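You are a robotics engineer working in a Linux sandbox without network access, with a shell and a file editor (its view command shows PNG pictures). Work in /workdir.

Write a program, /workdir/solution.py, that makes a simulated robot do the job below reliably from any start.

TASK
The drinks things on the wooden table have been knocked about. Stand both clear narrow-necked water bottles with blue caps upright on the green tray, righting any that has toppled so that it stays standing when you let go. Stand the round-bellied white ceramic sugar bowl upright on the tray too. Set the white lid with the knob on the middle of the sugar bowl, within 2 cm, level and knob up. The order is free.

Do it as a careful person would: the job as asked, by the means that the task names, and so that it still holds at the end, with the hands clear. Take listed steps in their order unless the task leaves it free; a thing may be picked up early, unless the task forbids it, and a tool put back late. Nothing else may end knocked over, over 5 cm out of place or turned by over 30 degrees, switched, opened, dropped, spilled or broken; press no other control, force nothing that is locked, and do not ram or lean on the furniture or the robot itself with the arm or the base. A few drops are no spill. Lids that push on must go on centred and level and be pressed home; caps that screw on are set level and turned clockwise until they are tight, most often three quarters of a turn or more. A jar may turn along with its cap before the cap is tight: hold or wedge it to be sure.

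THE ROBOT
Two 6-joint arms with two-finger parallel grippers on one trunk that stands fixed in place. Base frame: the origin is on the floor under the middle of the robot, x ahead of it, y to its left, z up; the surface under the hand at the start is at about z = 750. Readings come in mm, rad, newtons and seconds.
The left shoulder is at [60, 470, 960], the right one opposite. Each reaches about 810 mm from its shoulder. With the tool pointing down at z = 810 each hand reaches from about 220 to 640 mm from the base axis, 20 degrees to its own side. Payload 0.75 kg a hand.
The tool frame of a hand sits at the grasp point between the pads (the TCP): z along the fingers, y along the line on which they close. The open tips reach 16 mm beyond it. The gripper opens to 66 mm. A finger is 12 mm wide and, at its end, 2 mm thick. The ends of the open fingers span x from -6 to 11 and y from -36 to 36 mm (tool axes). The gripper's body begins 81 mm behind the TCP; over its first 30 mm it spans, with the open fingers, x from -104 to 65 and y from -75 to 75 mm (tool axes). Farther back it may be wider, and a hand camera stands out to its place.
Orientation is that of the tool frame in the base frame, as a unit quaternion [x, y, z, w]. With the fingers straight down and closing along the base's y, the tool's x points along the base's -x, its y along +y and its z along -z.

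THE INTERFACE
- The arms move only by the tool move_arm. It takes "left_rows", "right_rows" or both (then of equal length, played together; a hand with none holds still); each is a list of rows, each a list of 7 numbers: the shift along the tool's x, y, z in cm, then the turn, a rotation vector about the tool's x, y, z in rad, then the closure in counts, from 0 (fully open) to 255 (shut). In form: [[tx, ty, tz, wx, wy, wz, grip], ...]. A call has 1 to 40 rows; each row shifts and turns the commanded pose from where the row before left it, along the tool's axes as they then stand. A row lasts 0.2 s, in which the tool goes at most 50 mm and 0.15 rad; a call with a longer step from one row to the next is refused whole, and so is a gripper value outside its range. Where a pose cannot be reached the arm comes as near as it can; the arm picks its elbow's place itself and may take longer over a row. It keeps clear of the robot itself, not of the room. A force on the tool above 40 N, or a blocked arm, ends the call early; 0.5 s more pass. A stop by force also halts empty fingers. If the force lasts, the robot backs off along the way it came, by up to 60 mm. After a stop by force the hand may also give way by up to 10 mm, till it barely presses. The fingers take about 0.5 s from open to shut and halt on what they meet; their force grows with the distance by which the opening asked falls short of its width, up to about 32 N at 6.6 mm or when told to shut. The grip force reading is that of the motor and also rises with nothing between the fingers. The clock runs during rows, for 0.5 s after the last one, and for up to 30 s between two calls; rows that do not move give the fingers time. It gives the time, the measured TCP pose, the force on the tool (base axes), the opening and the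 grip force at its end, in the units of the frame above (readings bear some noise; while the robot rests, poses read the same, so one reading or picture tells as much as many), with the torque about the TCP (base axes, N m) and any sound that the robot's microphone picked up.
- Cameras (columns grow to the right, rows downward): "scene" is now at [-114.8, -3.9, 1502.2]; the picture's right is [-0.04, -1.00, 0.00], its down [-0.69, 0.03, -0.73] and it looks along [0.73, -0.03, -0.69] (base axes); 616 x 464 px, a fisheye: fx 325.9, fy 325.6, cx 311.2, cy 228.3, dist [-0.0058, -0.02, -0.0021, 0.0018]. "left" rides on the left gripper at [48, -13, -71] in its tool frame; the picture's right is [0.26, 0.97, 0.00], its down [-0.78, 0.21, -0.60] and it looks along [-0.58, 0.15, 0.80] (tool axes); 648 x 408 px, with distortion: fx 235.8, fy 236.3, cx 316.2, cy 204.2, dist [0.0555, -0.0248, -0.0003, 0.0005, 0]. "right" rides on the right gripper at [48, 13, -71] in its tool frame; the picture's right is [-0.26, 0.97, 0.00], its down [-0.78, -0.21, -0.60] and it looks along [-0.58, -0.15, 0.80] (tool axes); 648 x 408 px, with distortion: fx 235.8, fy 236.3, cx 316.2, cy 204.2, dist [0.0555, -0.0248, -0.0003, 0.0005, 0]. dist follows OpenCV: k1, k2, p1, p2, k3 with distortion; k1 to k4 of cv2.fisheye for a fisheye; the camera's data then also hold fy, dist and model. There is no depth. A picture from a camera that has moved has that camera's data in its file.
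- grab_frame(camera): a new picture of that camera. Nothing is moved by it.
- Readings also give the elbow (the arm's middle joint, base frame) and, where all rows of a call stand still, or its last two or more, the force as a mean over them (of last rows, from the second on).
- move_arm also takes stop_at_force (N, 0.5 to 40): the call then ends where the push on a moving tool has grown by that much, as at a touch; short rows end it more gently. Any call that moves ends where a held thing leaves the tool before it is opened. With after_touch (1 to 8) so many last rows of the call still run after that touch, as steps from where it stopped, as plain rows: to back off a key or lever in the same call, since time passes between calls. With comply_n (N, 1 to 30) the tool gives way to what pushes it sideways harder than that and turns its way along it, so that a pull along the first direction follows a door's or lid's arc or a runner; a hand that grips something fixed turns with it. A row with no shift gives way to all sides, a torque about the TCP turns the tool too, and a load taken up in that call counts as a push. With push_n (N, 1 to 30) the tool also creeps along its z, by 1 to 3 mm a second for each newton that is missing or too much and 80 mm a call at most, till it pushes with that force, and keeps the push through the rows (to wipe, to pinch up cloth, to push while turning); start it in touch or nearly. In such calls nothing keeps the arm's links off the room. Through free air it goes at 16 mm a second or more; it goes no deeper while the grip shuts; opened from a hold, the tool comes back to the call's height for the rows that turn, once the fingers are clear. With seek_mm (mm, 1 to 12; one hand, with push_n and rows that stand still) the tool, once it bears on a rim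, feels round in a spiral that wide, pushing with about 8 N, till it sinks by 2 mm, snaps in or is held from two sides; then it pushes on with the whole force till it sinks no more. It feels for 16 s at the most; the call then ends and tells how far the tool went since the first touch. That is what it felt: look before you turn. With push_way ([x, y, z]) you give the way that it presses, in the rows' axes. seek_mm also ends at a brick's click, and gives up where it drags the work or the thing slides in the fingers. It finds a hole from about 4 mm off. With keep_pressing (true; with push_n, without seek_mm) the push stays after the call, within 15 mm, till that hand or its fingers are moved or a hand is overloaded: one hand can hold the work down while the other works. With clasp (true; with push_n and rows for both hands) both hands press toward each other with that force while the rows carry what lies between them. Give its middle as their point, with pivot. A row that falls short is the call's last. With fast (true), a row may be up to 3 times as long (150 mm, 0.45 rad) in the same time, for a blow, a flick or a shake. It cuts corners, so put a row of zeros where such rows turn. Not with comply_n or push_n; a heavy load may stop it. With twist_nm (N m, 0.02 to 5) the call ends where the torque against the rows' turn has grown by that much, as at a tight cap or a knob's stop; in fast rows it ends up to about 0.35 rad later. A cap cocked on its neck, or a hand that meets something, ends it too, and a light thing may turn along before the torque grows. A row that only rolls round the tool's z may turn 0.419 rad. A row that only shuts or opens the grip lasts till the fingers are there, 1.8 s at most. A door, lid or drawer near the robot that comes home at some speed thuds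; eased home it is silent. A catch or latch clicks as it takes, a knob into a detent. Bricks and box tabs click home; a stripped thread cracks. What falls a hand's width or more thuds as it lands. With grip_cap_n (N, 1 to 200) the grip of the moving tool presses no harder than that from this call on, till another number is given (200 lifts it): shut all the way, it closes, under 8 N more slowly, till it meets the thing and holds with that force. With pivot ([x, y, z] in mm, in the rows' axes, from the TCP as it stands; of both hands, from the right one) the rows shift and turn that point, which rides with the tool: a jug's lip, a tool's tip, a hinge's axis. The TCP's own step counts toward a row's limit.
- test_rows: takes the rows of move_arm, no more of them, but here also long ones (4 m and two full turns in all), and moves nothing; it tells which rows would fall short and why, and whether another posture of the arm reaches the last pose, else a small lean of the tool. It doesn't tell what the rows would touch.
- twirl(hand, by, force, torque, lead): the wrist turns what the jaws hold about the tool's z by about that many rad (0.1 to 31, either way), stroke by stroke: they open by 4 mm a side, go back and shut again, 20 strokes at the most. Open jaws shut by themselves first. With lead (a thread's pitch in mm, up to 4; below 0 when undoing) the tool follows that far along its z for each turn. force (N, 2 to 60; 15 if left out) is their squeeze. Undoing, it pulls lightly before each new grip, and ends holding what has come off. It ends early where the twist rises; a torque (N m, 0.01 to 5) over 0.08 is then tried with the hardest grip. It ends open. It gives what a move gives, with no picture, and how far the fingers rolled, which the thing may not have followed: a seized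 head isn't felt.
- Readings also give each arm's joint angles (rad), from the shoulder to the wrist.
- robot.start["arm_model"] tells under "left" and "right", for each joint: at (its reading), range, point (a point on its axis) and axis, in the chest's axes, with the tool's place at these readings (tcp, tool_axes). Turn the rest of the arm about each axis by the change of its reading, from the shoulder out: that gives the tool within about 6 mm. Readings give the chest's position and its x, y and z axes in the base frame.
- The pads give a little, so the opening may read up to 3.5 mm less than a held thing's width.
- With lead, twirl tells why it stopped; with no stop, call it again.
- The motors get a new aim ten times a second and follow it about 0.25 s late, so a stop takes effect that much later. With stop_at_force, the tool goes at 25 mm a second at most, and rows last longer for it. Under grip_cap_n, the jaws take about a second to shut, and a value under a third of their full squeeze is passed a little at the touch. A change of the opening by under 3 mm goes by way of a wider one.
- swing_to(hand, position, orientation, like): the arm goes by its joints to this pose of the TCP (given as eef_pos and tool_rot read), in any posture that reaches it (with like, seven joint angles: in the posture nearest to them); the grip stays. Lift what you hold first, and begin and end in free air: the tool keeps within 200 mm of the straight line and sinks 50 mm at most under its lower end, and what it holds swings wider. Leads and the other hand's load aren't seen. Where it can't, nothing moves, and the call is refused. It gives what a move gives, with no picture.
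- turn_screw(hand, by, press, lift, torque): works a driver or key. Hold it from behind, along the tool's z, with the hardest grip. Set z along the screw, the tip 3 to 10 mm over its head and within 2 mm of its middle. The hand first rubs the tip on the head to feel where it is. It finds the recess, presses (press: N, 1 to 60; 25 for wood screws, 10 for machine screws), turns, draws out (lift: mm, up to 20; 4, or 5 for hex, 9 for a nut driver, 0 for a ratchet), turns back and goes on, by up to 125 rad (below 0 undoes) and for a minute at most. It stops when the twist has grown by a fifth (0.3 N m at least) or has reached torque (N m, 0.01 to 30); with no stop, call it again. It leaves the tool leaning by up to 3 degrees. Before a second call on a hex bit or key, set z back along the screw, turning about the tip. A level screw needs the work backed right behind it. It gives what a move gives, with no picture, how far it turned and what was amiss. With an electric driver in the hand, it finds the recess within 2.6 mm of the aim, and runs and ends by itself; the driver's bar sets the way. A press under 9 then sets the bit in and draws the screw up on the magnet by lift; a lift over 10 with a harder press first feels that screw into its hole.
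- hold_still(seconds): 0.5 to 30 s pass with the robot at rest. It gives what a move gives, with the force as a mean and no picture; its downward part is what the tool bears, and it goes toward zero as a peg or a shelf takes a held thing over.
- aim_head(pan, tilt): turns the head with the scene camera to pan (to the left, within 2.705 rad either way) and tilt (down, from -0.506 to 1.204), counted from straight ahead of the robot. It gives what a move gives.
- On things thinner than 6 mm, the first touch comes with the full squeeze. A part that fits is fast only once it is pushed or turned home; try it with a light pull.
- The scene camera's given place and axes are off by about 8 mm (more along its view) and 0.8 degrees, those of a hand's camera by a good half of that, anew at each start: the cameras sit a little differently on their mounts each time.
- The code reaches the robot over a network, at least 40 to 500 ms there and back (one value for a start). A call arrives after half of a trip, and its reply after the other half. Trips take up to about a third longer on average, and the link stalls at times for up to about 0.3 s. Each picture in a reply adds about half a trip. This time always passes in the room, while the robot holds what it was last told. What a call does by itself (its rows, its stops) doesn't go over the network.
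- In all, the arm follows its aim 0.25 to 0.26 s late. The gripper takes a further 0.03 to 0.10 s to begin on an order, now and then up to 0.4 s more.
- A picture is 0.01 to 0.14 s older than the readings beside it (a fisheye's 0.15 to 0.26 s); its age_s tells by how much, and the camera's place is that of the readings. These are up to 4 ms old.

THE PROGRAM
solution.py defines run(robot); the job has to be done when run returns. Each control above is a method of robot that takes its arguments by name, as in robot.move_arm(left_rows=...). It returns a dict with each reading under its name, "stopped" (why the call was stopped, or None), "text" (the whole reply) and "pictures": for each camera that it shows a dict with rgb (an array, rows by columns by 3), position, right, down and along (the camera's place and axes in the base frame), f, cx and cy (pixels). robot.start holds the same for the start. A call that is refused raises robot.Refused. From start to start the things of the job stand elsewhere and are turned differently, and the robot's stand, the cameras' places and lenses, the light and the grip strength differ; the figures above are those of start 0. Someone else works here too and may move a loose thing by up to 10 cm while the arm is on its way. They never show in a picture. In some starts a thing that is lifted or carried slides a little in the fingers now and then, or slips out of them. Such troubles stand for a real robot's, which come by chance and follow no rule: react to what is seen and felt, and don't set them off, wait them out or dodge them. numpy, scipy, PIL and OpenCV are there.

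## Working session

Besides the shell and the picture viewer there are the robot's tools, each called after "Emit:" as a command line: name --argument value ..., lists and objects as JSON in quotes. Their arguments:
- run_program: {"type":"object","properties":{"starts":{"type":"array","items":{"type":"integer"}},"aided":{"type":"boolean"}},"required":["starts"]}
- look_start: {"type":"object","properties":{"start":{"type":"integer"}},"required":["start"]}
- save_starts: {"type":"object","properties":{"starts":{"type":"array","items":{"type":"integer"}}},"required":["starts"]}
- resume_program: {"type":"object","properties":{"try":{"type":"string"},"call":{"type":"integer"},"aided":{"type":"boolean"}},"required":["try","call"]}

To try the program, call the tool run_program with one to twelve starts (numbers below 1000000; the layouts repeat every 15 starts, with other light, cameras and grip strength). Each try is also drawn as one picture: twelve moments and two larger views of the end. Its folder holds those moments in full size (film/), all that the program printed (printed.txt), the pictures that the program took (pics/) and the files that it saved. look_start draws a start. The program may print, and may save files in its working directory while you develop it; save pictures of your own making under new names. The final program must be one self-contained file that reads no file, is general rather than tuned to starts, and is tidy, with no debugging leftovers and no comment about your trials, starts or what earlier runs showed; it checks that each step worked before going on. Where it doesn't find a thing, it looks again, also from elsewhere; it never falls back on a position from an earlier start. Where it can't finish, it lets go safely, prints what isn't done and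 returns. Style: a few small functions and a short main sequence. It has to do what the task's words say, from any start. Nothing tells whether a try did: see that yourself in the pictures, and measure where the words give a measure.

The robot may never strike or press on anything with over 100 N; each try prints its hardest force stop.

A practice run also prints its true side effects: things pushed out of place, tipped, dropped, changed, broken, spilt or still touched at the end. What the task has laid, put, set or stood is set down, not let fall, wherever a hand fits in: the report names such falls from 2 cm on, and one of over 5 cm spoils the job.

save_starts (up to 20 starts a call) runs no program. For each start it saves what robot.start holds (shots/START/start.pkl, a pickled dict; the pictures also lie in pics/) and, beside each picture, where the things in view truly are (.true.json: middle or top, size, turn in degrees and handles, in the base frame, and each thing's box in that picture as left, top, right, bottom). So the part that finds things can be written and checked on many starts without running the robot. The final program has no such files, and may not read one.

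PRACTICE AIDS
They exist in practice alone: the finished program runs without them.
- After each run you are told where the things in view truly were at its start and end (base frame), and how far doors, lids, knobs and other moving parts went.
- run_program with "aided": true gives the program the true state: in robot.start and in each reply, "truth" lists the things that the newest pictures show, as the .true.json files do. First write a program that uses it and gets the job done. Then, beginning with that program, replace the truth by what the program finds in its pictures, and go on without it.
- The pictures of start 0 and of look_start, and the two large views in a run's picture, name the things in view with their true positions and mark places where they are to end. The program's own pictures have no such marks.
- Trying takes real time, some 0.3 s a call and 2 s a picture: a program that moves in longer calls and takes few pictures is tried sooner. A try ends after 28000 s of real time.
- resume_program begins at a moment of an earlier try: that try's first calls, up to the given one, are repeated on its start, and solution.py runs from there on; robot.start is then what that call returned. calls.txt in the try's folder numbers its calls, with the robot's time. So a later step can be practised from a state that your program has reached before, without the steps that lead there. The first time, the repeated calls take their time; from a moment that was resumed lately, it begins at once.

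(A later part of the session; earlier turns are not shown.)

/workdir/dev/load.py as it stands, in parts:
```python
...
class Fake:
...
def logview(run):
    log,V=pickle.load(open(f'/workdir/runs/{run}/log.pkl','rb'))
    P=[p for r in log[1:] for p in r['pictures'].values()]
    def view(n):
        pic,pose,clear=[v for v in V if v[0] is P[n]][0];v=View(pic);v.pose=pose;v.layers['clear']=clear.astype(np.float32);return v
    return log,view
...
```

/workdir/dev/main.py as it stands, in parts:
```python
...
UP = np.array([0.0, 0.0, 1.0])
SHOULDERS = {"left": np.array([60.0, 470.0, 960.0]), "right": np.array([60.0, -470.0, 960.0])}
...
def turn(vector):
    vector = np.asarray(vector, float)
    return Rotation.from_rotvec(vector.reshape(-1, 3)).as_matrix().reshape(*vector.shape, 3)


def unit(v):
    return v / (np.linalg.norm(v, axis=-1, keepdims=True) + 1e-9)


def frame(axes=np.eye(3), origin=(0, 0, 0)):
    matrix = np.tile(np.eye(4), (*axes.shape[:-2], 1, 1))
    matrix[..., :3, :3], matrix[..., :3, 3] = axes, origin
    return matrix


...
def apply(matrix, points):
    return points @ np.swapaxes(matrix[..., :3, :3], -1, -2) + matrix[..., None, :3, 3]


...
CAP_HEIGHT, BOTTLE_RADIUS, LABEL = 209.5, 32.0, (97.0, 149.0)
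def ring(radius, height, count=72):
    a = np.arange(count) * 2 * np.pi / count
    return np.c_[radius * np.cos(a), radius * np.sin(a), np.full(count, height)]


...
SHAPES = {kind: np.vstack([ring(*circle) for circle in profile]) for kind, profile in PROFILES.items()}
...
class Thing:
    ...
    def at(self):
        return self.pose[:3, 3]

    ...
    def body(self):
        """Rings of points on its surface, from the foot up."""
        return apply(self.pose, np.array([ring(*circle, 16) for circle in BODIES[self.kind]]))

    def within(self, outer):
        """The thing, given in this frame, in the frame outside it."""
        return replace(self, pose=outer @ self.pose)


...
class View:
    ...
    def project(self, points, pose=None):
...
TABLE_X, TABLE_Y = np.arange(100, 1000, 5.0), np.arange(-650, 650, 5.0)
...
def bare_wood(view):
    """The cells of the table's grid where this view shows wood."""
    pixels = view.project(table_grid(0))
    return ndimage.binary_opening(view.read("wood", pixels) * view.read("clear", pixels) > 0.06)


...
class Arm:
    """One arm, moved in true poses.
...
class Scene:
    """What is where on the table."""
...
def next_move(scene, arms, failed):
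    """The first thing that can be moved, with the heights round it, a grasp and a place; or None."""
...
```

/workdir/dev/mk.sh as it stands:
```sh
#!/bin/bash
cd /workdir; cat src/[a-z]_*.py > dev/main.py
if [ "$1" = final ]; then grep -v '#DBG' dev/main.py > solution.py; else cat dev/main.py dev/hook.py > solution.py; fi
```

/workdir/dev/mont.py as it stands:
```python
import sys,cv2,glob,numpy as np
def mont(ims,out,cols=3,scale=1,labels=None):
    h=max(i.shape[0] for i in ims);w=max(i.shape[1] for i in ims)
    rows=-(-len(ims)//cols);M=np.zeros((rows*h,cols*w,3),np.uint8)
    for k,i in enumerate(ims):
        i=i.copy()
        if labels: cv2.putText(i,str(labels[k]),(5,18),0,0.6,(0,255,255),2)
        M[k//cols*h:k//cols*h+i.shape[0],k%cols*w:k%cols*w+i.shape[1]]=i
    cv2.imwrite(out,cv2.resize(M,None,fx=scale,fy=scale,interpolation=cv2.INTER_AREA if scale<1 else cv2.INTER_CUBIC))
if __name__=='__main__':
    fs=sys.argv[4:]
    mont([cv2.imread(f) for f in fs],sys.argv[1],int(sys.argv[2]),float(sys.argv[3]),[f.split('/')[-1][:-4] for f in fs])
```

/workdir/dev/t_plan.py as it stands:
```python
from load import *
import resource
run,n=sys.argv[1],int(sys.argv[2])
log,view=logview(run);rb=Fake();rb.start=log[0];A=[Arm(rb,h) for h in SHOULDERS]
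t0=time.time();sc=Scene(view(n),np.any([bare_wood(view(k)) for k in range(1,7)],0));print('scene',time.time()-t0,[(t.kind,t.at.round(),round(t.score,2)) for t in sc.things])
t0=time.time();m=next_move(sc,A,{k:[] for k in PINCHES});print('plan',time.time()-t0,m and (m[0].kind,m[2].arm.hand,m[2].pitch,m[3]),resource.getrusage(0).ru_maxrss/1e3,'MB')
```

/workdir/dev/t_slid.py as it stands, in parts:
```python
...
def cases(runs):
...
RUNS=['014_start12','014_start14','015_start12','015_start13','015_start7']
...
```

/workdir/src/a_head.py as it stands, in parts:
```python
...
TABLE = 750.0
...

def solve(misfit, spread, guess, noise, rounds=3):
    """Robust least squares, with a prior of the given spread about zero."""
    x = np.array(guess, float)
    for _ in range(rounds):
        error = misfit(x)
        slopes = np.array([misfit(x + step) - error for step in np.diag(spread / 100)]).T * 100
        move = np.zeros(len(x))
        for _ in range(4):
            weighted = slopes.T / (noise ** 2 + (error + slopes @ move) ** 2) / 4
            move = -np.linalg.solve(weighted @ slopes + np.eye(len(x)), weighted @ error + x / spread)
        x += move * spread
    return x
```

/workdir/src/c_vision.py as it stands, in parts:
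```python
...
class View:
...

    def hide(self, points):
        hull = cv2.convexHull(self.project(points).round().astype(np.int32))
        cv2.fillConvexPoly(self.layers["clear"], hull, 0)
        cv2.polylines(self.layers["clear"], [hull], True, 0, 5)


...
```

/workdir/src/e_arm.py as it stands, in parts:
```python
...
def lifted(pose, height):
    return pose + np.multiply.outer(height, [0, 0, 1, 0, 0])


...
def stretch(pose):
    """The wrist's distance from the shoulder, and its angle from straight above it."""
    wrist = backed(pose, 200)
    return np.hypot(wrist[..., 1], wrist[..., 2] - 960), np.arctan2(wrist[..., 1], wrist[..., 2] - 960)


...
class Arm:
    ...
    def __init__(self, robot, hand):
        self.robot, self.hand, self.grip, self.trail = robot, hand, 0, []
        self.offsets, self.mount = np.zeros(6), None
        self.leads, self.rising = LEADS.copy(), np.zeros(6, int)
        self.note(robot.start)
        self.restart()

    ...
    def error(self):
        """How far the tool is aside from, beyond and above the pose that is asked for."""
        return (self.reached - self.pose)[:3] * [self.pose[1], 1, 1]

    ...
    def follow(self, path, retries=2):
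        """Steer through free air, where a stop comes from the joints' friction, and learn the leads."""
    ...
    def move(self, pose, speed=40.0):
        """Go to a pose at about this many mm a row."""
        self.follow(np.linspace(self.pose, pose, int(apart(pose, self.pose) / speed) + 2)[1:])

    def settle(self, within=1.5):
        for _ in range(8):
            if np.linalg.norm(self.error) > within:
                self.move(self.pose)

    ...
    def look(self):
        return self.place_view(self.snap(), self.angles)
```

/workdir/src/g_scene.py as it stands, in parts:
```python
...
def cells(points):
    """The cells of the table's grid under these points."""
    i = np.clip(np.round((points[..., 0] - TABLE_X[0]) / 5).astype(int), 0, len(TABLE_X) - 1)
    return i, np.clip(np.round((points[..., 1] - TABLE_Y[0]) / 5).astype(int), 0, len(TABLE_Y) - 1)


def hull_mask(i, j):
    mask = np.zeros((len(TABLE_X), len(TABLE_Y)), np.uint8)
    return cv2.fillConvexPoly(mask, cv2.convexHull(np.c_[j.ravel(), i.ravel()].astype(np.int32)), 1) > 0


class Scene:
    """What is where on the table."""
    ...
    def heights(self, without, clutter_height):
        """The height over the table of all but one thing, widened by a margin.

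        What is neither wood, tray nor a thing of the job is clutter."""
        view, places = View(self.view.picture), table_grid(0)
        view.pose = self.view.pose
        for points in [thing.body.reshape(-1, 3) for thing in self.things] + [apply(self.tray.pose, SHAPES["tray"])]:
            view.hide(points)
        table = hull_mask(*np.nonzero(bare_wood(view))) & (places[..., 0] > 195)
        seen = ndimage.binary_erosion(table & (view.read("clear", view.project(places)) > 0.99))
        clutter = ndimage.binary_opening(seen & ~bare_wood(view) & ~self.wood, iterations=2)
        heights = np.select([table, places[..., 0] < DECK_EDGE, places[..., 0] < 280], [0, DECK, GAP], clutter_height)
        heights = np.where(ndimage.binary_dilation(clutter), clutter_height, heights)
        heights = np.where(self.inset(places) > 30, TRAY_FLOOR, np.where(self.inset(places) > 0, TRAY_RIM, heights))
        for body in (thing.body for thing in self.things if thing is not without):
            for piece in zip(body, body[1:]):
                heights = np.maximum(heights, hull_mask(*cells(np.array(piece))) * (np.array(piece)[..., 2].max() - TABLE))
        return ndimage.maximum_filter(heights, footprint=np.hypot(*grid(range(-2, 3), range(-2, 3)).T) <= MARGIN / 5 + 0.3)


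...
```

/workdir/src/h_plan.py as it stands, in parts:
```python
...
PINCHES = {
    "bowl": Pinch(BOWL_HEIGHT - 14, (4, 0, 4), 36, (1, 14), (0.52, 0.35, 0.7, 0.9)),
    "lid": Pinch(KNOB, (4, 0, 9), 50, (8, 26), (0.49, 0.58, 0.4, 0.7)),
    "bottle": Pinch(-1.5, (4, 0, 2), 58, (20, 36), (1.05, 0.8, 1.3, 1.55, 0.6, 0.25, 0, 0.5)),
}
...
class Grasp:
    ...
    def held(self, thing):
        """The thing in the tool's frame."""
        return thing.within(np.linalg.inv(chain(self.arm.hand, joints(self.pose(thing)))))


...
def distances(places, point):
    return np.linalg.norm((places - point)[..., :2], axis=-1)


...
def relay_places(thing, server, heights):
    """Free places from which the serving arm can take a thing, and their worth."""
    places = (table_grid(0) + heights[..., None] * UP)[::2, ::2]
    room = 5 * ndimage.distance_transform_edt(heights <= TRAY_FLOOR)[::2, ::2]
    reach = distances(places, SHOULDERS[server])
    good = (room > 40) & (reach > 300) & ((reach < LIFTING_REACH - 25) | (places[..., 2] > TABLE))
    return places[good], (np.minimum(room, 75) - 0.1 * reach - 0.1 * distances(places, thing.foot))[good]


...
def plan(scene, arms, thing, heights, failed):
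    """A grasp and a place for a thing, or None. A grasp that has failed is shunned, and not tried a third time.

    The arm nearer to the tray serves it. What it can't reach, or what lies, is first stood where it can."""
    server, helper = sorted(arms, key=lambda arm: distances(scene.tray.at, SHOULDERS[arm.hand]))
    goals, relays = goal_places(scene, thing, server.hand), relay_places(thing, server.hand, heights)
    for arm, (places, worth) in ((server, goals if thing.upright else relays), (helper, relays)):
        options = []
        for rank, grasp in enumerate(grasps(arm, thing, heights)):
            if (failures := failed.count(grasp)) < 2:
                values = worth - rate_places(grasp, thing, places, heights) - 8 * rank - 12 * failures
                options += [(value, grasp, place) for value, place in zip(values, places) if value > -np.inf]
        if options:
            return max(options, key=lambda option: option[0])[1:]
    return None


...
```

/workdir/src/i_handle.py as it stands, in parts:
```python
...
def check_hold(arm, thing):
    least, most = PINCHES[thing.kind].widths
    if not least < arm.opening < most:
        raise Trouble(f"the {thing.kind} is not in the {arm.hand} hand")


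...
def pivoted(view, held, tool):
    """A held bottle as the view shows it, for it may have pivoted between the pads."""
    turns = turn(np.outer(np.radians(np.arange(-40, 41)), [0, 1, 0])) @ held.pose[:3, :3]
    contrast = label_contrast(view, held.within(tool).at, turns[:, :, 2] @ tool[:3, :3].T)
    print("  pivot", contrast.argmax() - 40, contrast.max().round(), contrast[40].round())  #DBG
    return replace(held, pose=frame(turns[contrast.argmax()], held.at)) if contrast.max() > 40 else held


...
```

```bash
cd /workdir && cat src/i_handle.py src/j_main.py; cat dev/hook.py; cat dev/exp_slide.py; cat dev/t_slid.py
```

```text
# ---------------------------------------------------------------- handling

def sight(arm, thing, radius):
    found = find_near(arm.look(), thing, radius)
    print("  see", thing.kind, found and f"{found.at - thing.at} {found.score:.2f} {found.axis * 57}", "err", arm.error.round(1))  #DBG
    if found is None:
        raise Trouble(f"the {thing.kind} is not where it was")
    return found


def check_hold(arm, thing):
    least, most = PINCHES[thing.kind].widths
    if not least < arm.opening < most:
        raise Trouble(f"the {thing.kind} is not in the {arm.hand} hand")


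def pick(grasp, thing):
    """Home in on a thing by the hand's camera and take it; returns it in the tool's frame."""
    arm = grasp.arm
    arm.set_fingers(PINCHES[thing.kind].opening)
    arm.travel(backed(grasp.pose(thing), STANDOFF))
    for distance, radius in ((STANDOFF, 25), (40, 10), (0, 5)):
        arm.move(backed(grasp.pose(thing), distance), speed=15)
        arm.settle()
        thing = sight(arm, thing, radius)
    arm.move(grasp.pose(thing))
    arm.settle()
    arm.trail = []
    arm.set_fingers(0)
    print("  gripped", arm.opening, "err", arm.error.round(1))  #DBG
    check_hold(arm, thing)
    return grasp.held(thing)


def carry(arm, held, path):
    arm.move(path[0], speed=10)
    arm.settle(within=4)
    for piece in np.array_split(path[1:], len(path) // 6 + 1):
        arm.follow(piece)
        print("    carry", arm.opening, arm.error.round(1), "F", arm.force, "D", stretch(arm.pose)[0].round())  #DBG
        if held.kind == "bottle" and not held.within(arm.tool).axis[2] > .999: arm.robot.probe(arm, held)  #DBG
        check_hold(arm, held)


def pivoted(view, held, tool):
    """A held bottle as the view shows it, for it may have pivoted between the pads."""
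    turns = turn(np.outer(np.radians(np.arange(-40, 41)), [0, 1, 0])) @ held.pose[:3, :3]
    contrast = label_contrast(view, held.within(tool).at, turns[:, :, 2] @ tool[:3, :3].T)
    print("  pivot", contrast.argmax() - 40, contrast.max().round(), contrast[40].round())  #DBG
    return replace(held, pose=frame(turns[contrast.argmax()], held.at)) if contrast.max() > 40 else held


def right_up(head, arm, held, place, heights):
    """Raise a lying bottle on its foot till it hangs upright over a place; returns it as it is held then."""
    path = swing(arm.hand, held, arm.pose, place[None])[0]
    lifts = depth(arm.hand, path, held.body[0], np.minimum(heights, TRAY_RIM))
    carry(arm, held, lifted(path, ramped(lifts) + 4))
    for _ in range(3):
        arm.move(lifted(upright_poses(arm.hand, held, place), CLEARANCE), speed=10)
        arm.robot.probe(arm, held)  #DBG
        seen = pivoted(head.look(), held, arm.tool)
        if seen.axis @ held.axis > np.cos(0.1):
            return held
        held = seen
    raise Trouble("the bottle does not hang upright")


def check_tray(view, tray):
    found = find_tray(view)
    print("  tray", found and f"{found.at - tray.at} {found.score:.2f}", fit(view, tray, ON_TABLE).score)  #DBG
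    if found and distances(found.at, tray.at) > 20 and found.score > fit(view, tray, ON_TABLE).score:
        raise Trouble("the tray is not where it was")


def aim_lid(arm, held, bowl, heights):
    """Bring the lid beside the bowl, where the camera sees both, then over it; returns the pose that seats it."""
    outward = unit((bowl.at - SHOULDERS[arm.hand]) * [1, 1, 0])
    sides = bowl.at + UP * (LID_SEAT + 25) - 20 * outward + np.outer([-103, 103], np.cross(UP, outward))
    poses = upright_poses(arm.hand, held, sides)
    lifts = np.maximum(depth(arm.hand, poses, laden(held), heights) + CLEARANCE, 0)
    side = (distances(sides, arm.tool[:3, 3]) + 20 * lifts).argmin()
    carry(arm, held, low_path(arm, held, sides[side], heights))
    arm.move(lifted(poses[side], lifts[side]), speed=15)
    arm.settle(within=3)
    view = arm.look()
    lid = fit(view, held.within(arm.tool), [3, 3, 3, 0.08, 0.08, 0])
    view.hide(lid.body.reshape(-1, 3))
    bowl = find_near(view, bowl, 25)
    print("  lid in hand", (lid.at - held.within(arm.tool).at).round(1), lid.axis * 57, round(lid.score, 2), "bowl", bowl and f"{bowl.at} {bowl.score:.2f}")  #DBG
    if bowl is None:
        raise Trouble("the bowl is not where it was")
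    bowl = arm.robot.spoil(bowl)  #DBG
    seat = upright_poses(arm.hand, lid.within(np.linalg.inv(arm.tool)), bowl.at + UP * LID_SEAT)
    arm.move(lifted(seat, 22 + lifts[side]), speed=15)
    return seat


def set_down(arm):
    """Lower the hand till what it holds bears on something, and take the pressure off."""
    lags = []
    while arm.holding and arm.pose[2] > TABLE and arm.push < 17 and (len(lags) < 4 or lags[-1] - lags[-4] < 9):
        arm.steer(lifted(arm.pose, -4)[None])
        lags.append(arm.error[2])
    print("    down", np.array(lags), arm.error)  #DBG
    arm.steer(arm.reached[None])


def let_go(arm, opening):
    """Open the fingers gently."""
    arm.set_fingers(max(arm.opening - 2, 0))
    arm.set_fingers(min(arm.opening + 12, OPEN), rows=3)
    arm.set_fingers(opening)
    print("    released", arm.error)  #DBG


def lower_to(arm, pose):
    arm.move(lifted(pose, 14), speed=10)
    arm.settle()
    set_down(arm)


def leave(arm, held):
    check_hold(arm, held)
    let_go(arm, PINCHES[held.kind].opening)
    arm.move(backed(lifted(arm.pose, 3), STANDOFF), speed=12)


def put_lid_on(arm, held, scene, heights):
    """Seat the lid. While it stays up on the rim, it is tried at the points of a spiral."""
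    seat = aim_lid(arm, held, scene.bowl, heights)
    for n in range(12):
        radius, angle = 2.3 * np.sqrt(n), 2.4 * n
        lower_to(arm, seat + [radius * np.sin(angle) / seat[1], radius * np.cos(angle) - 0.5, -1.5, 0, 0])
        print("    over seat", (arm.pose[2] - seat[2]).round(1))  #DBG
        if arm.pose[2] < seat[2] + 4.5 or arm.robot.early():  #DBG
            break  #DBG
        if arm.pose[2] < seat[2] + 4.5:
            break
    else:
        raise Trouble("the lid does not go into the bowl")
    leave(arm, held)
    if sight(arm, Thing("lid", frame(origin=scene.bowl.at + UP * LID_SEAT)), 25).axis[2] < np.cos(0.09):
        raise Trouble("the lid does not lie level")


def move_thing(head, scene, thing, heights, grasp, place):
    arm = grasp.arm
    print(f"move {thing.kind} {arm.hand} pitch {grasp.pitch} side {grasp.side} to {place.round()}")  #DBG
    held = pick(grasp, thing)
    if place[2] > TABLE + TRAY_RIM:
        return put_lid_on(arm, held, scene, heights)
    if thing.upright:
        carry(arm, held, low_path(arm, held, place, heights))
    else:
        held = right_up(head, arm, held, place, heights)
    check_tray(head.look(), scene.tray)
    lower_to(arm, upright_poses(arm.hand, held, place))
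    leave(arm, held)


def withdraw(arm):
    """Take back what the hand still holds, let go of it, and park."""
    if arm.holding:
        with suppress(Trouble):
            arm.follow(np.array([arm.pose, *arm.trail[::-1]]))
        with suppress(Trouble):
            set_down(arm)
    with suppress(Trouble):
        if arm.grip == 255:
            let_go(arm, min(arm.opening + 30, OPEN))
        arm.travel(PARKED)
        arm.set_fingers(OPEN)


# ---------------------------------------------------------------- the job

ROUNDS = 24


def undone(scene, failed):
    """The things that are not in their places yet, in the order to take them in."""
    things = [scene.bowl] if scene.bowl and not scene.on_tray(scene.bowl) else []
    if scene.lid and (failed["lid"] or not scene.bowl or distances(scene.lid.at, scene.bowl.at) > 20):
        things.append(scene.lid)
    return things + sorted((bottle for bottle in scene.bottles if not scene.on_tray(bottle)), key=lambda bottle: not bottle.upright)


def next_move(scene, arms, failed):
    """The first thing that can be moved, with the heights round it, a grasp and a place; or None."""
    for thing in undone(scene, failed) if scene.tray else ():
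        if thing is not scene.lid or (scene.bowl and scene.on_tray(scene.bowl)):
            for heights in (scene.heights(thing, clutter) for clutter in CLUTTER):
                if found := plan(scene, arms, thing, heights, failed[thing.kind]):
                    return thing, heights, *found
    return None


def tidy_table(head, arms):
    """Move one thing after the other, with a new survey after each; returns what is not done."""
    failed = {kind: [] for kind in PINCHES}  # the grasps that have failed since a move of that kind worked
    scene = survey(head, arms)
    for _ in range(ROUNDS):
        if not (move := next_move(scene, arms, failed)):
            break
        thing, _, grasp, _ = move
        try:
            move_thing(head, scene, *move)
            failed[thing.kind].clear()
        except Trouble as trouble:
            print(f"Trying again: {trouble}")
            failed[thing.kind].append(grasp)
        withdraw(grasp.arm)
        scene = survey(head, arms)
    return ([f"the {name} was not found" for name in scene.missing]
            + [f"the {thing.kind} at {thing.at.round()} is not in its place" for thing in undone(scene, failed)])


def run(robot):
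    head, arms = Head(robot), [Arm(robot, "left"), Arm(robot, "right")]
    try:
        calibrate(head, arms)
        faults = tidy_table(head, arms)
    except Trouble as trouble:
        faults = [trouble]
    for fault in faults:
        print(f"Not done: {fault}")


_run = run
SPOIL, EARLY = [], []
def run(robot):
    import pickle, traceback
    np.set_printoptions(precision=1, suppress=True, linewidth=200)
    log = [robot.start]
    class Rec:
        start = robot.start; Refused = robot.Refused
        def probe(s, arm, held):
            if 'truth' not in robot.start: return
            r = s.grab_frame(camera='scene'); r['probe'] = (arm.hand, arm.tool, held.pose, HEAD[0].error); arm.look()
        def spoil(s, bowl):
            return replace(bowl, pose=frame(origin=bowl.at + SPOIL.pop(0))) if SPOIL else bowl
        def early(s): return EARLY.pop(0) if EARLY else False
        def __getattr__(s, name):
            def call(**kw):
                r = getattr(robot, name)(**kw); r['call'] = (name, kw); log.append(r); return r
            return call
    views, HEAD = [], []
    hinit = Head.__init__
    def hspy(s, r): hinit(s, r); HEAD.append(s)
    Head.__init__ = hspy
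    init = View.__init__
    def slim(keep):
        for i, v in enumerate(views[:max(len(views) - keep, 0)]):
            if isinstance(v, View) and (len(views) > 20 or not keep): views[i] = (v.picture, v.pose, v.layers['clear'] > .5)
    def spy(s, picture): init(s, picture); views.append(s); slim(6)
    View.__init__ = spy
    import sys; real = sys.stdout; sys.stdout = open('out.txt', 'w', buffering=1)
    try: _run(Rec())
    except Exception: traceback.print_exc(file=sys.stdout)
    finally:
        sys.stdout.close(); sys.stdout = real
        T = open('out.txt').read().splitlines(); print('moves', [l.split()[1][:4] + l.split()[2][0] for l in T if l.startswith('move')], *[l[:90] for l in T if l[:1].isupper()], sep='|')
        slim(0); V = views
        pickle.dump((log, V), open('log.pkl', 'wb'))
def undone(scene, failed):
    return TODO and [[scene.bowl, max(scene.bottles, key=lambda b: b.upright), scene.lid][TODO.pop(0)]]
Scene.on_tray = lambda s, t: True
TODO = [0, 2]
def move_thing(head, scene, thing, heights, grasp, place):
    arm = grasp.arm
    held = pick(grasp, thing)
    base = arm.pose
    for slid in {'bowl': (0, 4, 8, 12, 16, 20), 'bottle': (0, 4, 8, 12, 15), 'lid': (0, 3, 6)}[thing.kind]:
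        if slid:
            arm.set_fingers(arm.opening + 7); arm.move(lifted(base, slid)); arm.settle(); arm.set_fingers(0)
        print('slid', thing.kind, slid, arm.opening)
        if not arm.holding: break
        for k in (0, 1):
            arm.move(lifted(base, slid + 15) + [0.03 * k, 0, 0, 0, 0], speed=10); arm.settle(3)
            r = arm.robot.grab_frame(camera='scene'); r['probe'] = (arm.hand, arm.tool, held.pose, head.error); r['slid'] = (thing.kind, slid, arm.opening); arm.look()
        lower_to(arm, lifted(base, slid))
    let_go(arm, PINCHES[thing.kind].opening)
from load import *
def cases(runs):
  for run in runs:
    log,V=pickle.load(open(f'/workdir/runs/{run}/log.pkl','rb'))
    for i,r in enumerate(log):
        if 'slid' in r:
            hand,tool,held,err=r['probe'];kind,slid,op=r['slid'];p=log[i+1]['pictures'][hand]
            pic,pose,clear=[v for v in V if v[0] is p][0];v=View(pic);v.pose=pose;v.layers['clear']=clear.astype(np.float32)
            th=Thing(kind,tool@held);name={'bowl':'sugar bowl','lid':'sugar bowl lid','bottle':'water bottle'}[kind]
            T=[t for t in r['truth']+log[i+1]['truth'] if t['name']==name];mid=th.at+th.axis*{'bowl':32.5,'lid':18,'bottle':-103}[kind]
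            t=min(T,key=lambda t:np.linalg.norm(t['centre']-mid),default=None)
            yield run,kind,slid,op,v,th,tool,t and (t['centre']-mid,t['tilt'])
RUNS=['014_start12','014_start14','015_start12','015_start13','015_start7']
if __name__=='__main__':
    ims=[]
    for n,(run,kind,slid,op,v,th,tool,t) in enumerate(cases(RUNS)):
        if n%2: print(run,kind,slid,op,t)
        if n%2 and (run,kind) in (('015_start13','bowl'),('014_start14','bottle'),('015_start13','lid')): ims.append(draw(v,[th])[:260,60:500])
    mont(ims,'v/a.png',4,.8)
```

```bash
cd /workdir && dev/mk.sh && cat dev/load.py && cat > dev/t_rim.py <<'E'
from t_slid import *
ims=[]
for n,(run,kind,slid,op,v,th,tool,t) in enumerate(cases(RUNS)):
    if kind=='bowl' and n%2:
        print(run,slid,op,t)
        if slid in (0,8,16):
            im=v.picture['rgb'].copy()
            for p in v.project(apply(th.pose,ring(37,65))): cv2.circle(im,tuple(int(x) for x in p.round()),1,(255,0,0),-1)
            ims.append(im)
mont(ims,'v/a.png',3,.7)
E
cd dev && python t_rim.py 2>&1 | tail -40; ls v/a.png 2>/dev/null
```

```text
import sys,pickle,glob,time,warnings; sys.path.insert(0,'/workdir/dev'); warnings.simplefilter('ignore')
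from main import *
from mont import mont
np.set_printoptions(precision=1,suppress=True,linewidth=200)
class Fake:
    def grab_frame(s,camera): return s.next
def load(f):
    log=pickle.load(open(f,'rb'));rb=Fake();rb.start=log[0]
    arms={h:Arm(rb,h) for h in SHOULDERS};shots=[]
    for r in log[1:]:
        if 'left_eef_pos' in r:
            for a in arms.values(): a.note(r)
        for h in r['pictures']:
            if h=='scene': ov=View(r['pictures'][h]);truth=r['truth']
            else: rb.next=r;shots.append((arms[h],arms[h].angles,arms[h].snap()))
    for a in arms.values():
        S=[s for s in shots if s[0] is a]
        a.mount=find_mount([s[2] for s in S],np.linalg.inv(chain(a.hand,S[0][1]))@S[0][2].pose)
        for _,q,v in S: a.place_view(v,q)
    things=[find_tray(ov),*find_china(ov),*find_bottles(ov)]
    adjust(ov,things,shots)
    return ov,shots,arms,truth
def logview(run):
    log,V=pickle.load(open(f'/workdir/runs/{run}/log.pkl','rb'))
    P=[p for r in log[1:] for p in r['pictures'].values()]
    def view(n):
        pic,pose,clear=[v for v in V if v[0] is P[n]][0];v=View(pic);v.pose=pose;v.layers['clear']=clear.astype(np.float32);return v
    return log,view
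def draw(v,things,scale=1,reach=None):
    im=v.picture['rgb'][...,::-1].copy();im[...,2][v.layers['clear']==0]+=40;im=cv2.resize(im,None,fx=scale,fy=scale)
    for t in things:
        for p in v.project(apply(t.pose,outline(v,SHAPES[t.kind],t.pose)[0])): cv2.circle(im,tuple(((p+.5)*scale-.5).round().astype(int)),1,(0,0,255),-1)
        if reach:
            for p in trace_thing(v,t,reach).pixels: cv2.circle(im,tuple(((p+.5)*scale-.5).round().astype(int)),1,(0,255,0),-1)
    return im
014_start12 0 4.9 (array([9.5, 1.4, 1. ]), 1)
014_start14 0 3.9 (array([ 9.2, -3.8,  4.6]), 1)
015_start12 0 4.8 (array([11.5,  1.7,  1.8]), 0)
015_start12 4 4.7 (array([11.6,  0.2, -3.5]), 3)
015_start12 8 4.8 (array([11.7, -2. , -9.9]), 5)
015_start12 12 4.7 (array([ 15.4,  -3.7, -15.4]), 8)
015_start12 16 4.5 (array([ 17.3,  -7.9, -23.7]), 15)
015_start12 20 4.6 (array([ 14.9,  -9.9, -28.7]), 16)
015_start13 0 4.5 (array([ 9.2, -1.3,  2.8]), 1)
015_start13 4 4.8 (array([11.2, -0.9, -4.5]), 1)
015_start13 8 5.3 (array([11. , -0.3, -8.2]), 2)
015_start13 12 5.4 (array([ 15.9,   1.5, -15.7]), 9)
015_start13 16 4.9 (array([ 19.5,   2.9, -23.5]), 16)
015_start7 0 4.7 (array([ 8.4, -2.1,  3.5]), 1)
015_start7 4 4.7 (array([10.3, -0.4, -2.7]), 1)
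015_start7 8 4.0 (array([12.5,  0.7, -8.7]), 3)
015_start7 12 4.3 (array([ 14.7,  -0.1, -12.6]), 6)
015_start7 16 4.4 (array([ 20.4,   2. , -23.5]), 14)
015_start7 20 4.9 (array([ 21.4,   4.9, -27.2]), 18)
```

```bash
cd /workdir && python dev/t_rim.py >/dev/null; cat dev/mont.py
```

```text
import sys,cv2,glob,numpy as np
def mont(ims,out,cols=3,scale=1,labels=None):
    h=max(i.shape[0] for i in ims);w=max(i.shape[1] for i in ims)
    rows=-(-len(ims)//cols);M=np.zeros((rows*h,cols*w,3),np.uint8)
    for k,i in enumerate(ims):
        i=i.copy()
        if labels: cv2.putText(i,str(labels[k]),(5,18),0,0.6,(0,255,255),2)
        M[k//cols*h:k//cols*h+i.shape[0],k%cols*w:k%cols*w+i.shape[1]]=i
    cv2.imwrite(out,cv2.resize(M,None,fx=scale,fy=scale,interpolation=cv2.INTER_AREA if scale<1 else cv2.INTER_CUBIC))
if __name__=='__main__':
    fs=sys.argv[4:]
    mont([cv2.imread(f) for f in fs],sys.argv[1],int(sys.argv[2]),float(sys.argv[3]),[f.split('/')[-1][:-4] for f in fs])
```

View /workdir/v/a.png

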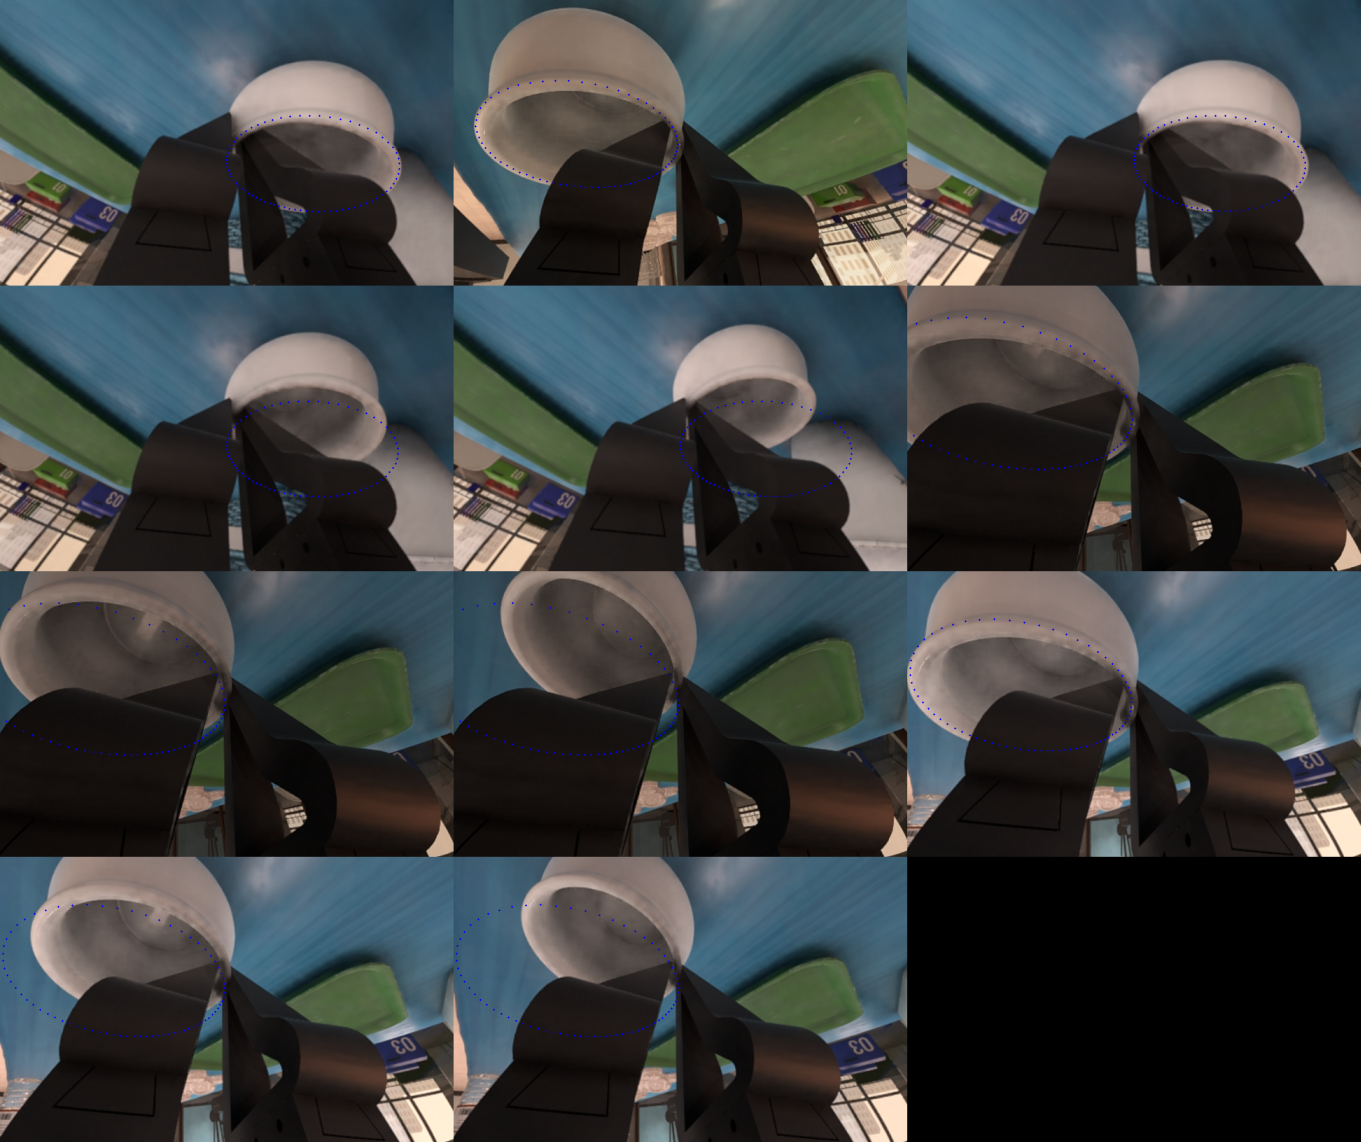

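```bash
cd /workdir && cat > dev/t_sag.py <<'E'
from t_slid import *
def mask(v,points):
    hull=cv2.convexHull(v.project(points).round().astype(np.int32))
    return cv2.fillConvexPoly(np.zeros(v.layers['clear'].shape,np.uint8),hull,1)>0
def sag(v,bowl,tool,thr,tilt):
    china=np.where((v.layers['wood']<thr)&(v.layers['green']<15),1,-1)*v.layers['clear']
    drops=np.arange(0,41,2.)
    pinch=tool[:3,3];hinge=unit(np.cross(UP,bowl.at-pinch));P=apply(bowl.pose,SHAPES['bowl'])
    opts=[(P-pinch-d*UP)@turn(hinge*d*tilt).T+pinch for d in drops]
    sc=[china[mask(v,p)].sum() for p in opts]
    return P[:,2].min()-opts[np.argmax(sc)][:,2].min()
for n,(run,kind,slid,op,v,th,tool,t) in enumerate(cases(RUNS)):
    if kind=='bowl':
        m=mask(v,apply(th.pose,SHAPES['bowl']))&(v.layers['clear']>0)
        print(run,slid,'true',round(2.5-t[0][2]+28*np.sin(np.radians(t[1]))-32*(1-np.cos(np.radians(t[1])))),np.array([sag(v,th,tool,thr,tl) for tl in (0,.012) for thr in (.1,.15,.2)]),np.percentile(v.layers['wood'][m],[10,50,90]).round(2).tolist(),np.percentile(v.layers['wood'][~m&(v.layers['clear']>0)],[50,75]).round(2).tolist())
E
python dev/t_sag.py
```

```text
014_start12 0 true 1 [0. 0. 0. 0. 0. 0.] [-0.09, -0.07, -0.04] [0.22, 0.28]
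014_start12 0 true 2 [0. 0. 0. 0. 0. 0.] [-0.09, -0.07, -0.04] [0.22, 0.28]
014_start14 0 true -2 [0.  0.  0.  0.  0.  3.2] [-0.14, -0.12, -0.09] [0.1, 0.24]
014_start14 0 true -2 [0.  0.  2.  0.  0.  3.3] [-0.14, -0.12, -0.09] [0.13, 0.23]
015_start12 0 true 1 [0. 0. 0. 0. 0. 0.] [-0.09, -0.07, -0.05] [0.22, 0.27]
015_start12 0 true 1 [0. 0. 0. 0. 0. 0.] [-0.09, -0.07, -0.05] [0.22, 0.27]
015_start12 4 true 7 [4.  6.  6.  6.7 6.7 6.7] [-0.09, -0.07, -0.05] [0.22, 0.28]
015_start12 4 true 7 [4.  4.  6.  6.7 6.7 6.7] [-0.09, -0.07, -0.05] [0.21, 0.27]
015_start12 8 true 15 [12.  12.  12.  16.7 16.7 16.7] [-0.09, -0.07, -0.02] [0.21, 0.28]
015_start12 8 true 15 [10.  12.  12.  16.7 16.7 16.7] [-0.09, -0.07, -0.03] [0.2, 0.27]
015_start12 12 true 21 [ 4.  4.  4. 20. 20. 20.] [-0.08, -0.07, 0.14] [0.21, 0.27]
015_start12 12 true 21 [ 0.   0.   0.  20.1 20.1 20.1] [-0.08, -0.07, 0.06] [0.2, 0.27]
015_start12 16 true 32 [ 0.   0.   0.  32.8 32.8 32.8] [-0.08, -0.06, 0.24] [0.2, 0.28]
015_start12 16 true 32 [ 0.   0.   0.  32.9 32.9 32.9] [-0.08, -0.07, 0.24] [0.2, 0.28]
015_start12 20 true 35 [ 0.   0.   0.  35.8 35.8 35.8] [-0.08, -0.06, 0.24] [0.2, 0.28]
015_start12 20 true 38 [ 0.   0.   0.  35.7 35.7 35.7] [-0.08, -0.06, 0.24] [0.18, 0.28]
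015_start13 0 true 0 [0. 0. 0. 0. 0. 0.] [-0.11, -0.1, -0.08] [0.16, 0.23]
015_start13 0 true 0 [0. 0. 0. 0. 0. 0.] [-0.11, -0.1, -0.07] [0.16, 0.23]
015_start13 4 true 8 [8.  8.  8.  7.1 7.1 7.1] [-0.11, -0.1, -0.07] [0.15, 0.23]
015_start13 4 true 8 [8.  8.  8.  7.1 7.1 7.1] [-0.11, -0.1, -0.07] [0.15, 0.23]
015_start13 8 true 12 [14. 12. 12. 14. 14. 14.] [-0.11, -0.1, -0.07] [0.13, 0.22]
015_start13 8 true 12 [14. 14. 14. 14. 14. 14.] [-0.11, -0.1, -0.07] [0.15, 0.23]
015_start13 12 true 22 [28.  28.  28.  23.9 23.9 23.9] [-0.11, -0.09, 0.26] [0.11, 0.22]
015_start13 12 true 22 [28.  28.  28.  23.9 23.9 23.9] [-0.11, -0.09, 0.26] [0.14, 0.23]
015_start13 16 true 31 [40.  40.  40.  33.4 33.4 33.4] [-0.11, -0.09, 0.27] [0.11, 0.22]
015_start13 16 true 32 [40.  40.  40.  33.4 33.4 33.4] [-0.1, -0.09, 0.26] [0.11, 0.23]
015_start7 0 true 0 [0. 0. 0. 0. 0. 0.] [-0.1, -0.08, -0.05] [0.18, 0.26]
015_start7 0 true -1 [0. 0. 0. 0. 0. 0.] [-0.1, -0.07, -0.06] [0.19, 0.26]
015_start7 4 true 5 [ 8.   8.   8.   6.7  6.7 10.2] [-0.1, -0.07, 0.13] [0.17, 0.26]
015_start7 4 true 6 [ 8.   8.   8.   6.7  6.7 10.2] [-0.1, -0.07, 0.13] [0.18, 0.26]
015_start7 8 true 12 [18. 18. 18. 17. 17. 17.] [-0.09, -0.07, 0.28] [0.16, 0.26]
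015_start7 8 true 13 [18.  18.  18.  16.9 16.9 16.9] [-0.09, -0.07, 0.27] [0.17, 0.26]
015_start7 12 true 18 [24.  24.  24.  20.2 20.2 20.2] [-0.09, -0.07, 0.28] [0.14, 0.26]
015_start7 12 true 18 [24.  24.  24.  20.3 20.3 23.5] [-0.09, -0.07, 0.27] [0.17, 0.26]
015_start7 16 true 31 [40.  40.  40.  32.9 32.9 32.9] [-0.08, -0.06, 0.29] [0.12, 0.26]
015_start7 16 true 32 [40.  40.  40.  32.9 32.9 32.9] [-0.08, -0.06, 0.28] [0.14, 0.26]
015_start7 20 true 37 [40.  40.  40.  38.8 38.8 35.9] [-0.08, -0.06, 0.28] [0.09, 0.26]
015_start7 20 true 37 [40.  40.  40.  38.8 38.8 35.9] [-0.08, -0.06, 0.28] [0.11, 0.26]
```

```bash
cd /workdir && cat > /tmp/e1.py <<'E'
import sys; sys.path.insert(0,'dev'); from sub import *
sub('src/c_vision.py','''    def hide(self, points):
        hull = cv2.convexHull(self.project(points).round().astype(np.int32))
        cv2.fillConvexPoly(self.layers["clear"], hull, 0)
        cv2.polylines(self.layers["clear"], [hull], True, 0, 5)
''','''    def covered(self, points):
        """The pixels that a convex body covers."""
        return hull_mask(self.layers["clear"].shape, self.project(points)[..., ::-1])

    def hide(self, points):
        self.layers["clear"][ndimage.binary_dilation(self.covered(points), iterations=3)] = 0
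''')
sub('src/a_head.py','''def solve(''','''def hull_mask(shape, indices):
    """An array that is true within the convex hull of these (row, column) pairs."""
    hull = cv2.convexHull(indices.reshape(-1, 2)[:, ::-1].round().astype(np.int32))
    return cv2.fillConvexPoly(np.zeros(shape, np.uint8), hull, 1) > 0


def solve(''')
sub('src/g_scene.py','''def hull_mask(i, j):
    mask = np.zeros((len(TABLE_X), len(TABLE_Y)), np.uint8)
    return cv2.fillConvexPoly(mask, cv2.convexHull(np.c_[j.ravel(), i.ravel()].astype(np.int32)), 1) > 0


''','')
sub('src/g_scene.py','''hull_mask(*np.nonzero(bare_wood(view)))''','''hull_mask(places.shape[:2], np.argwhere(bare_wood(view)))''')
sub('src/g_scene.py','''            for piece in zip(body, body[1:]):
                heights = np.maximum(heights, hull_mask(*cells(np.array(piece))) * (np.array(piece)[..., 2].max() - TABLE))
''','''            for piece in np.concatenate([body[:-1], body[1:]], 1):
                under = hull_mask(heights.shape, np.stack(cells(piece), -1))
                heights = np.maximum(heights, under * (piece[:, 2].max() - TABLE))
''')
sub('src/e_arm.py','''        self.robot, self.hand, self.grip, self.trail = robot, hand, 0, []
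''','''        self.robot, self.hand, self.grip = robot, hand, 0
        self.trail, self.sag = [], 0.0  # the way that the load has come, and how far it has sunk in the fingers
''')
sub('src/i_handle.py','''    arm.trail = []
''','''    arm.trail, arm.sag = [], 0.0
''')
cut('src/i_handle.py','def carry(','def pivoted(','''def bowl_sag(view, bowl, pinch):
    """How much lower the held bowl hangs than it should: as it slides in the fingers, it also droops."""
    china = np.where((view.layers["wood"] < 0.06) & (view.layers["green"] < 15), 1, -1) * view.layers["clear"]
    points, hinge = apply(bowl.pose, SHAPES["bowl"]) - pinch, unit(np.cross(UP, bowl.at - pinch))
    options = [(points - slide * UP) @ turn(0.012 * slide * hinge).T for slide in range(0, 30, 2)]
    seen = max(options, key=lambda option: china[view.covered(pinch + option)].sum())
    return points[:, 2].min() - seen[:, 2].min()


def carry(arm, held, path):
    """Follow a path piece by piece, watching the load and making up for its sag."""
    arm.move(path[0], speed=10)
    arm.settle(within=4)
    for piece in [path[:1], *np.array_split(path[1:], (len(path) + 1) // 3)]:
        arm.follow(lifted(piece, arm.sag))
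        check_hold(arm, held)
        if held.kind == "bowl":
            arm.sag = bowl_sag(arm.look(), held.within(arm.tool), arm.tool[:3, 3])
        print("    carry", arm.opening, arm.error.round(1), "F", arm.force, "D", stretch(arm.pose)[0].round(), "sag", round(arm.sag))  #DBG


''')
sub('src/i_handle.py','arm.move(lifted(pose, 14), speed=10)','arm.move(lifted(pose, 14 + arm.sag), speed=10)')
sub('src/i_handle.py','arm.follow(np.array([arm.pose, *arm.trail[::-1]]))','arm.follow(lifted(np.array([arm.pose, *arm.trail[::-1]]), arm.sag))')
sub('src/h_plan.py','''    for arm, (places, worth) in ((server, goals if thing.upright else relays), (helper, relays)):
''','''    for arm, (places, worth) in ((server, goals if thing.upright else relays), (helper, relays), (server, relays)):
''')
E
python /tmp/e1.py && dev/mk.sh && cat dev/t_plan.py && grep -n "move\|survey" runs/013_start115/out.txt | head; ls runs/013_start115 runs/013_start115/pics | head -50
```

```text
runs/013_start115:
calls.txt
film
film.png
log.pkl
out.txt
pics
printed.txt
solution.py

runs/013_start115/pics:
000_left.json
000_left.png
000_right.json
000_right.png
000_scene.json
000_scene.png
010_scene.json
010_scene.png
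014_left.json
014_left.png
019_left.json
019_left.png
027_left.json
027_left.png
036_right.json
036_right.png
041_right.json
041_right.png
049_right.json
049_right.png
056_scene.json
056_scene.png
065_left.json
065_left.png
067_left.json
067_left.png
069_left.json
069_left.png
083_scene.json
083_scene.png
097_scene.json
097_scene.png
105_right.json
105_right.png
110_right.json
110_right.png
113_right.json
113_right.png
128_scene.jsonTraceback (most recent call last):
  File "/tmp/e1.py", line 2, in <module>
    sub('src/c_vision.py','''    def hide(self, points):
    ~~~^^^^^^^^^^^^^^^^^^^^^^^^^^^^^^^^^^^^^^^^^^^^^^^^^
            hull = cv2.convexHull(self.project(points).round().astype(np.int32))
            ^^^^^^^^^^^^^^^^^^^^^^^^^^^^^^^^^^^^^^^^^^^^^^^^^^^^^^^^^^^^^^^^^^^^
    ...<7 lines>...
            self.layers["clear"][ndimage.binary_dilation(self.covered(points), iterations=3)] = 0
            ^^^^^^^^^^^^^^^^^^^^^^^^^^^^^^^^^^^^^^^^^^^^^^^^^^^^^^^^^^^^^^^^^^^^^^^^^^^^^^^^^^^^^
    ''')
    ^^^^
  File "/workdir/dev/sub.py", line 2, in sub
    f='/workdir/src/'+f;s=open(f).read(); assert s.count(a)==1,(f,a,s.count(a)); open(f,'w').write(s.replace(a,b))
                          ~~~~^^^
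FileNotFoundError: [Errno 2] No such file or directory: '/workdir/src/src/c_vision.py'
```

```bash
cd /workdir && sed -i "s#'src/#'#" /tmp/e1.py && python /tmp/e1.py && dev/mk.sh && cat dev/t_plan.py && grep -n "move\|survey" runs/013_start115/out.txt | head; ls runs/013_start115/pics/*scene.png
```

```text
from load import *
import resource
run,n=sys.argv[1],int(sys.argv[2])
log,view=logview(run);rb=Fake();rb.start=log[0];A=[Arm(rb,h) for h in SHOULDERS]
t0=time.time();sc=Scene(view(n),np.any([bare_wood(view(k)) for k in range(1,7)],0));print('scene',time.time()-t0,[(t.kind,t.at.round(),round(t.score,2)) for t in sc.things])
t0=time.time();m=next_move(sc,A,{k:[] for k in PINCHES});print('plan',time.time()-t0,m and (m[0].kind,m[2].arm.hand,m[2].pitch,m[3]),resource.getrusage(0).ru_maxrss/1e3,'MB')
2:survey tray[663, 139, 750]0.77 bowl[316, 272, 750]0.88 lid[351, 93, 750]0.72 bottle[314, -191, 959]0.92 bottle[344, -157, 782]0.40
3:move bowl left pitch 0.35 side 1 to [550. 220. 754.]
17:survey tray[765, 92, 750]0.71 bowl[330, 269, 750]0.89 lid[351, 93, 750]0.73 bottle[314, -191, 959]0.93 bottle[344, -157, 782]0.39
18:move bottle right pitch 0.8 side 0 to [280. 170. 750.]
34:survey tray[765, 93, 750]0.70 bowl[330, 270, 750]0.77 lid[351, 92, 750]0.66 bottle[297, 165, 959]0.96 bottle[351, -158, 782]0.75
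35:move bottle left pitch 0.8 side 0 to [670. 190. 754.]
51:survey tray[765, 94, 750]0.69 bowl[330, 269, 750]0.89 lid[351, 92, 750]0.72 bottle[351, -159, 782]0.79 bottle[678, 194, 959]0.79
52:move bottle right pitch 0.25 side 0 to [300. -30. 750.]
67:survey tray[765, 94, 750]0.70 bowl[330, 269, 750]0.89 lid[351, 92, 750]0.88 bottle[318, -19, 959]0.90 bottle[679, 194, 959]0.79
68:move bottle left pitch 1.3 side 0 to [630.  70. 754.]
runs/013_start115/pics/000_scene.png
runs/013_start115/pics/010_scene.png
runs/013_start115/pics/056_scene.png
runs/013_start115/pics/083_scene.png
runs/013_start115/pics/097_scene.png
runs/013_start115/pics/128_scene.png
runs/013_start115/pics/151_scene.png
runs/013_start115/pics/189_scene.png
runs/013_start115/pics/208_scene.png
runs/013_start115/pics/240_scene.png
runs/013_start115/pics/242_scene.png
runs/013_start115/pics/261_scene.png
runs/013_start115/pics/290_scene.png
runs/013_start115/pics/314_scene.png
```

```bash
cd /workdir && python - <<'E'
import sys; sys.path.insert(0,'dev'); from sub import *
sub('h_plan.py','(np.minimum(room, 75) - 0.1 * reach - 0.1 * distances(places, thing.foot))[good]','(np.minimum(room, 75) - 0.15 * abs(reach - 470) - 0.1 * distances(places, thing.foot))[good]')
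E
dev/mk.sh; cat > dev/t_plan2.py <<'E'
from load import *
run=sys.argv[1]
log,view=logview(run);rb=Fake();rb.start=log[0];A=[Arm(rb,h) for h in SHOULDERS]
P=[h for r in log[1:] for h in r['pictures']]
n=[i for i,h in enumerate(P) if h=='scene'][int(sys.argv[2])]
sc=Scene(view(n),np.any([bare_wood(view(k)) for k in range(1,7)],0));print([(t.kind,t.at.round(),round(t.score,2)) for t in [sc.tray]+sc.things])
for k in range(8):
    t0=time.time();m=next_move(sc,A,{k:[] for k in PINCHES})
    if not m: break
    print('plan',round(time.time()-t0,1),m[0].kind,m[2].arm.hand,m[2].pitch,m[2].side,m[3])
    m[0].pose=frame(origin=m[3]+UP*CAP_HEIGHT*(m[0].kind=='bottle'))
E
python dev/t_plan2.py 013_start115 3; python dev/t_plan2.py 013_start115 -1
```

```text
[('tray', array([765.,  92., 750.]), np.float64(0.71)), ('bowl', array([330., 269., 750.]), np.float64(0.89)), ('lid', array([351.,  93., 750.]), np.float64(0.73)), ('bottle', array([ 314., -191.,  959.]), np.float64(0.93)), ('bottle', array([ 344., -157.,  782.]), np.float64(0.39))]
plan 0.3 bowl left 0.35 1 [450. 210. 750.]
plan 0.2 bowl left 0.35 1 [450. 210. 750.]
plan 0.2 bowl left 0.35 1 [450. 210. 750.]
plan 0.2 bowl left 0.35 1 [450. 210. 750.]
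plan 0.2 bowl left 0.35 1 [450. 210. 750.]
plan 0.2 bowl left 0.35 1 [450. 210. 750.]
plan 0.2 bowl left 0.35 1 [450. 210. 750.]
plan 0.2 bowl left 0.35 1 [450. 210. 750.]
[('tray', array([765.,  94., 750.]), np.float64(0.69)), ('bowl', array([330., 270., 750.]), np.float64(0.88)), ('lid', array([351.,  92., 750.]), np.float64(0.87)), ('bottle', array([614.,  73., 959.]), np.float64(0.89)), ('bottle', array([679., 194., 959.]), np.float64(0.78))]
plan 0.4 bowl left 0.35 1 [450. 210. 750.]
plan 0.4 bowl left 0.35 1 [450. 210. 750.]
plan 0.4 bowl left 0.35 1 [450. 210. 750.]
plan 0.3 bowl left 0.35 1 [450. 210. 750.]
plan 0.2 bowl left 0.35 1 [450. 210. 750.]
plan 0.2 bowl left 0.35 1 [450. 210. 750.]
plan 0.3 bowl left 0.35 1 [450. 210. 750.]
plan 0.2 bowl left 0.35 1 [450. 210. 750.]
```

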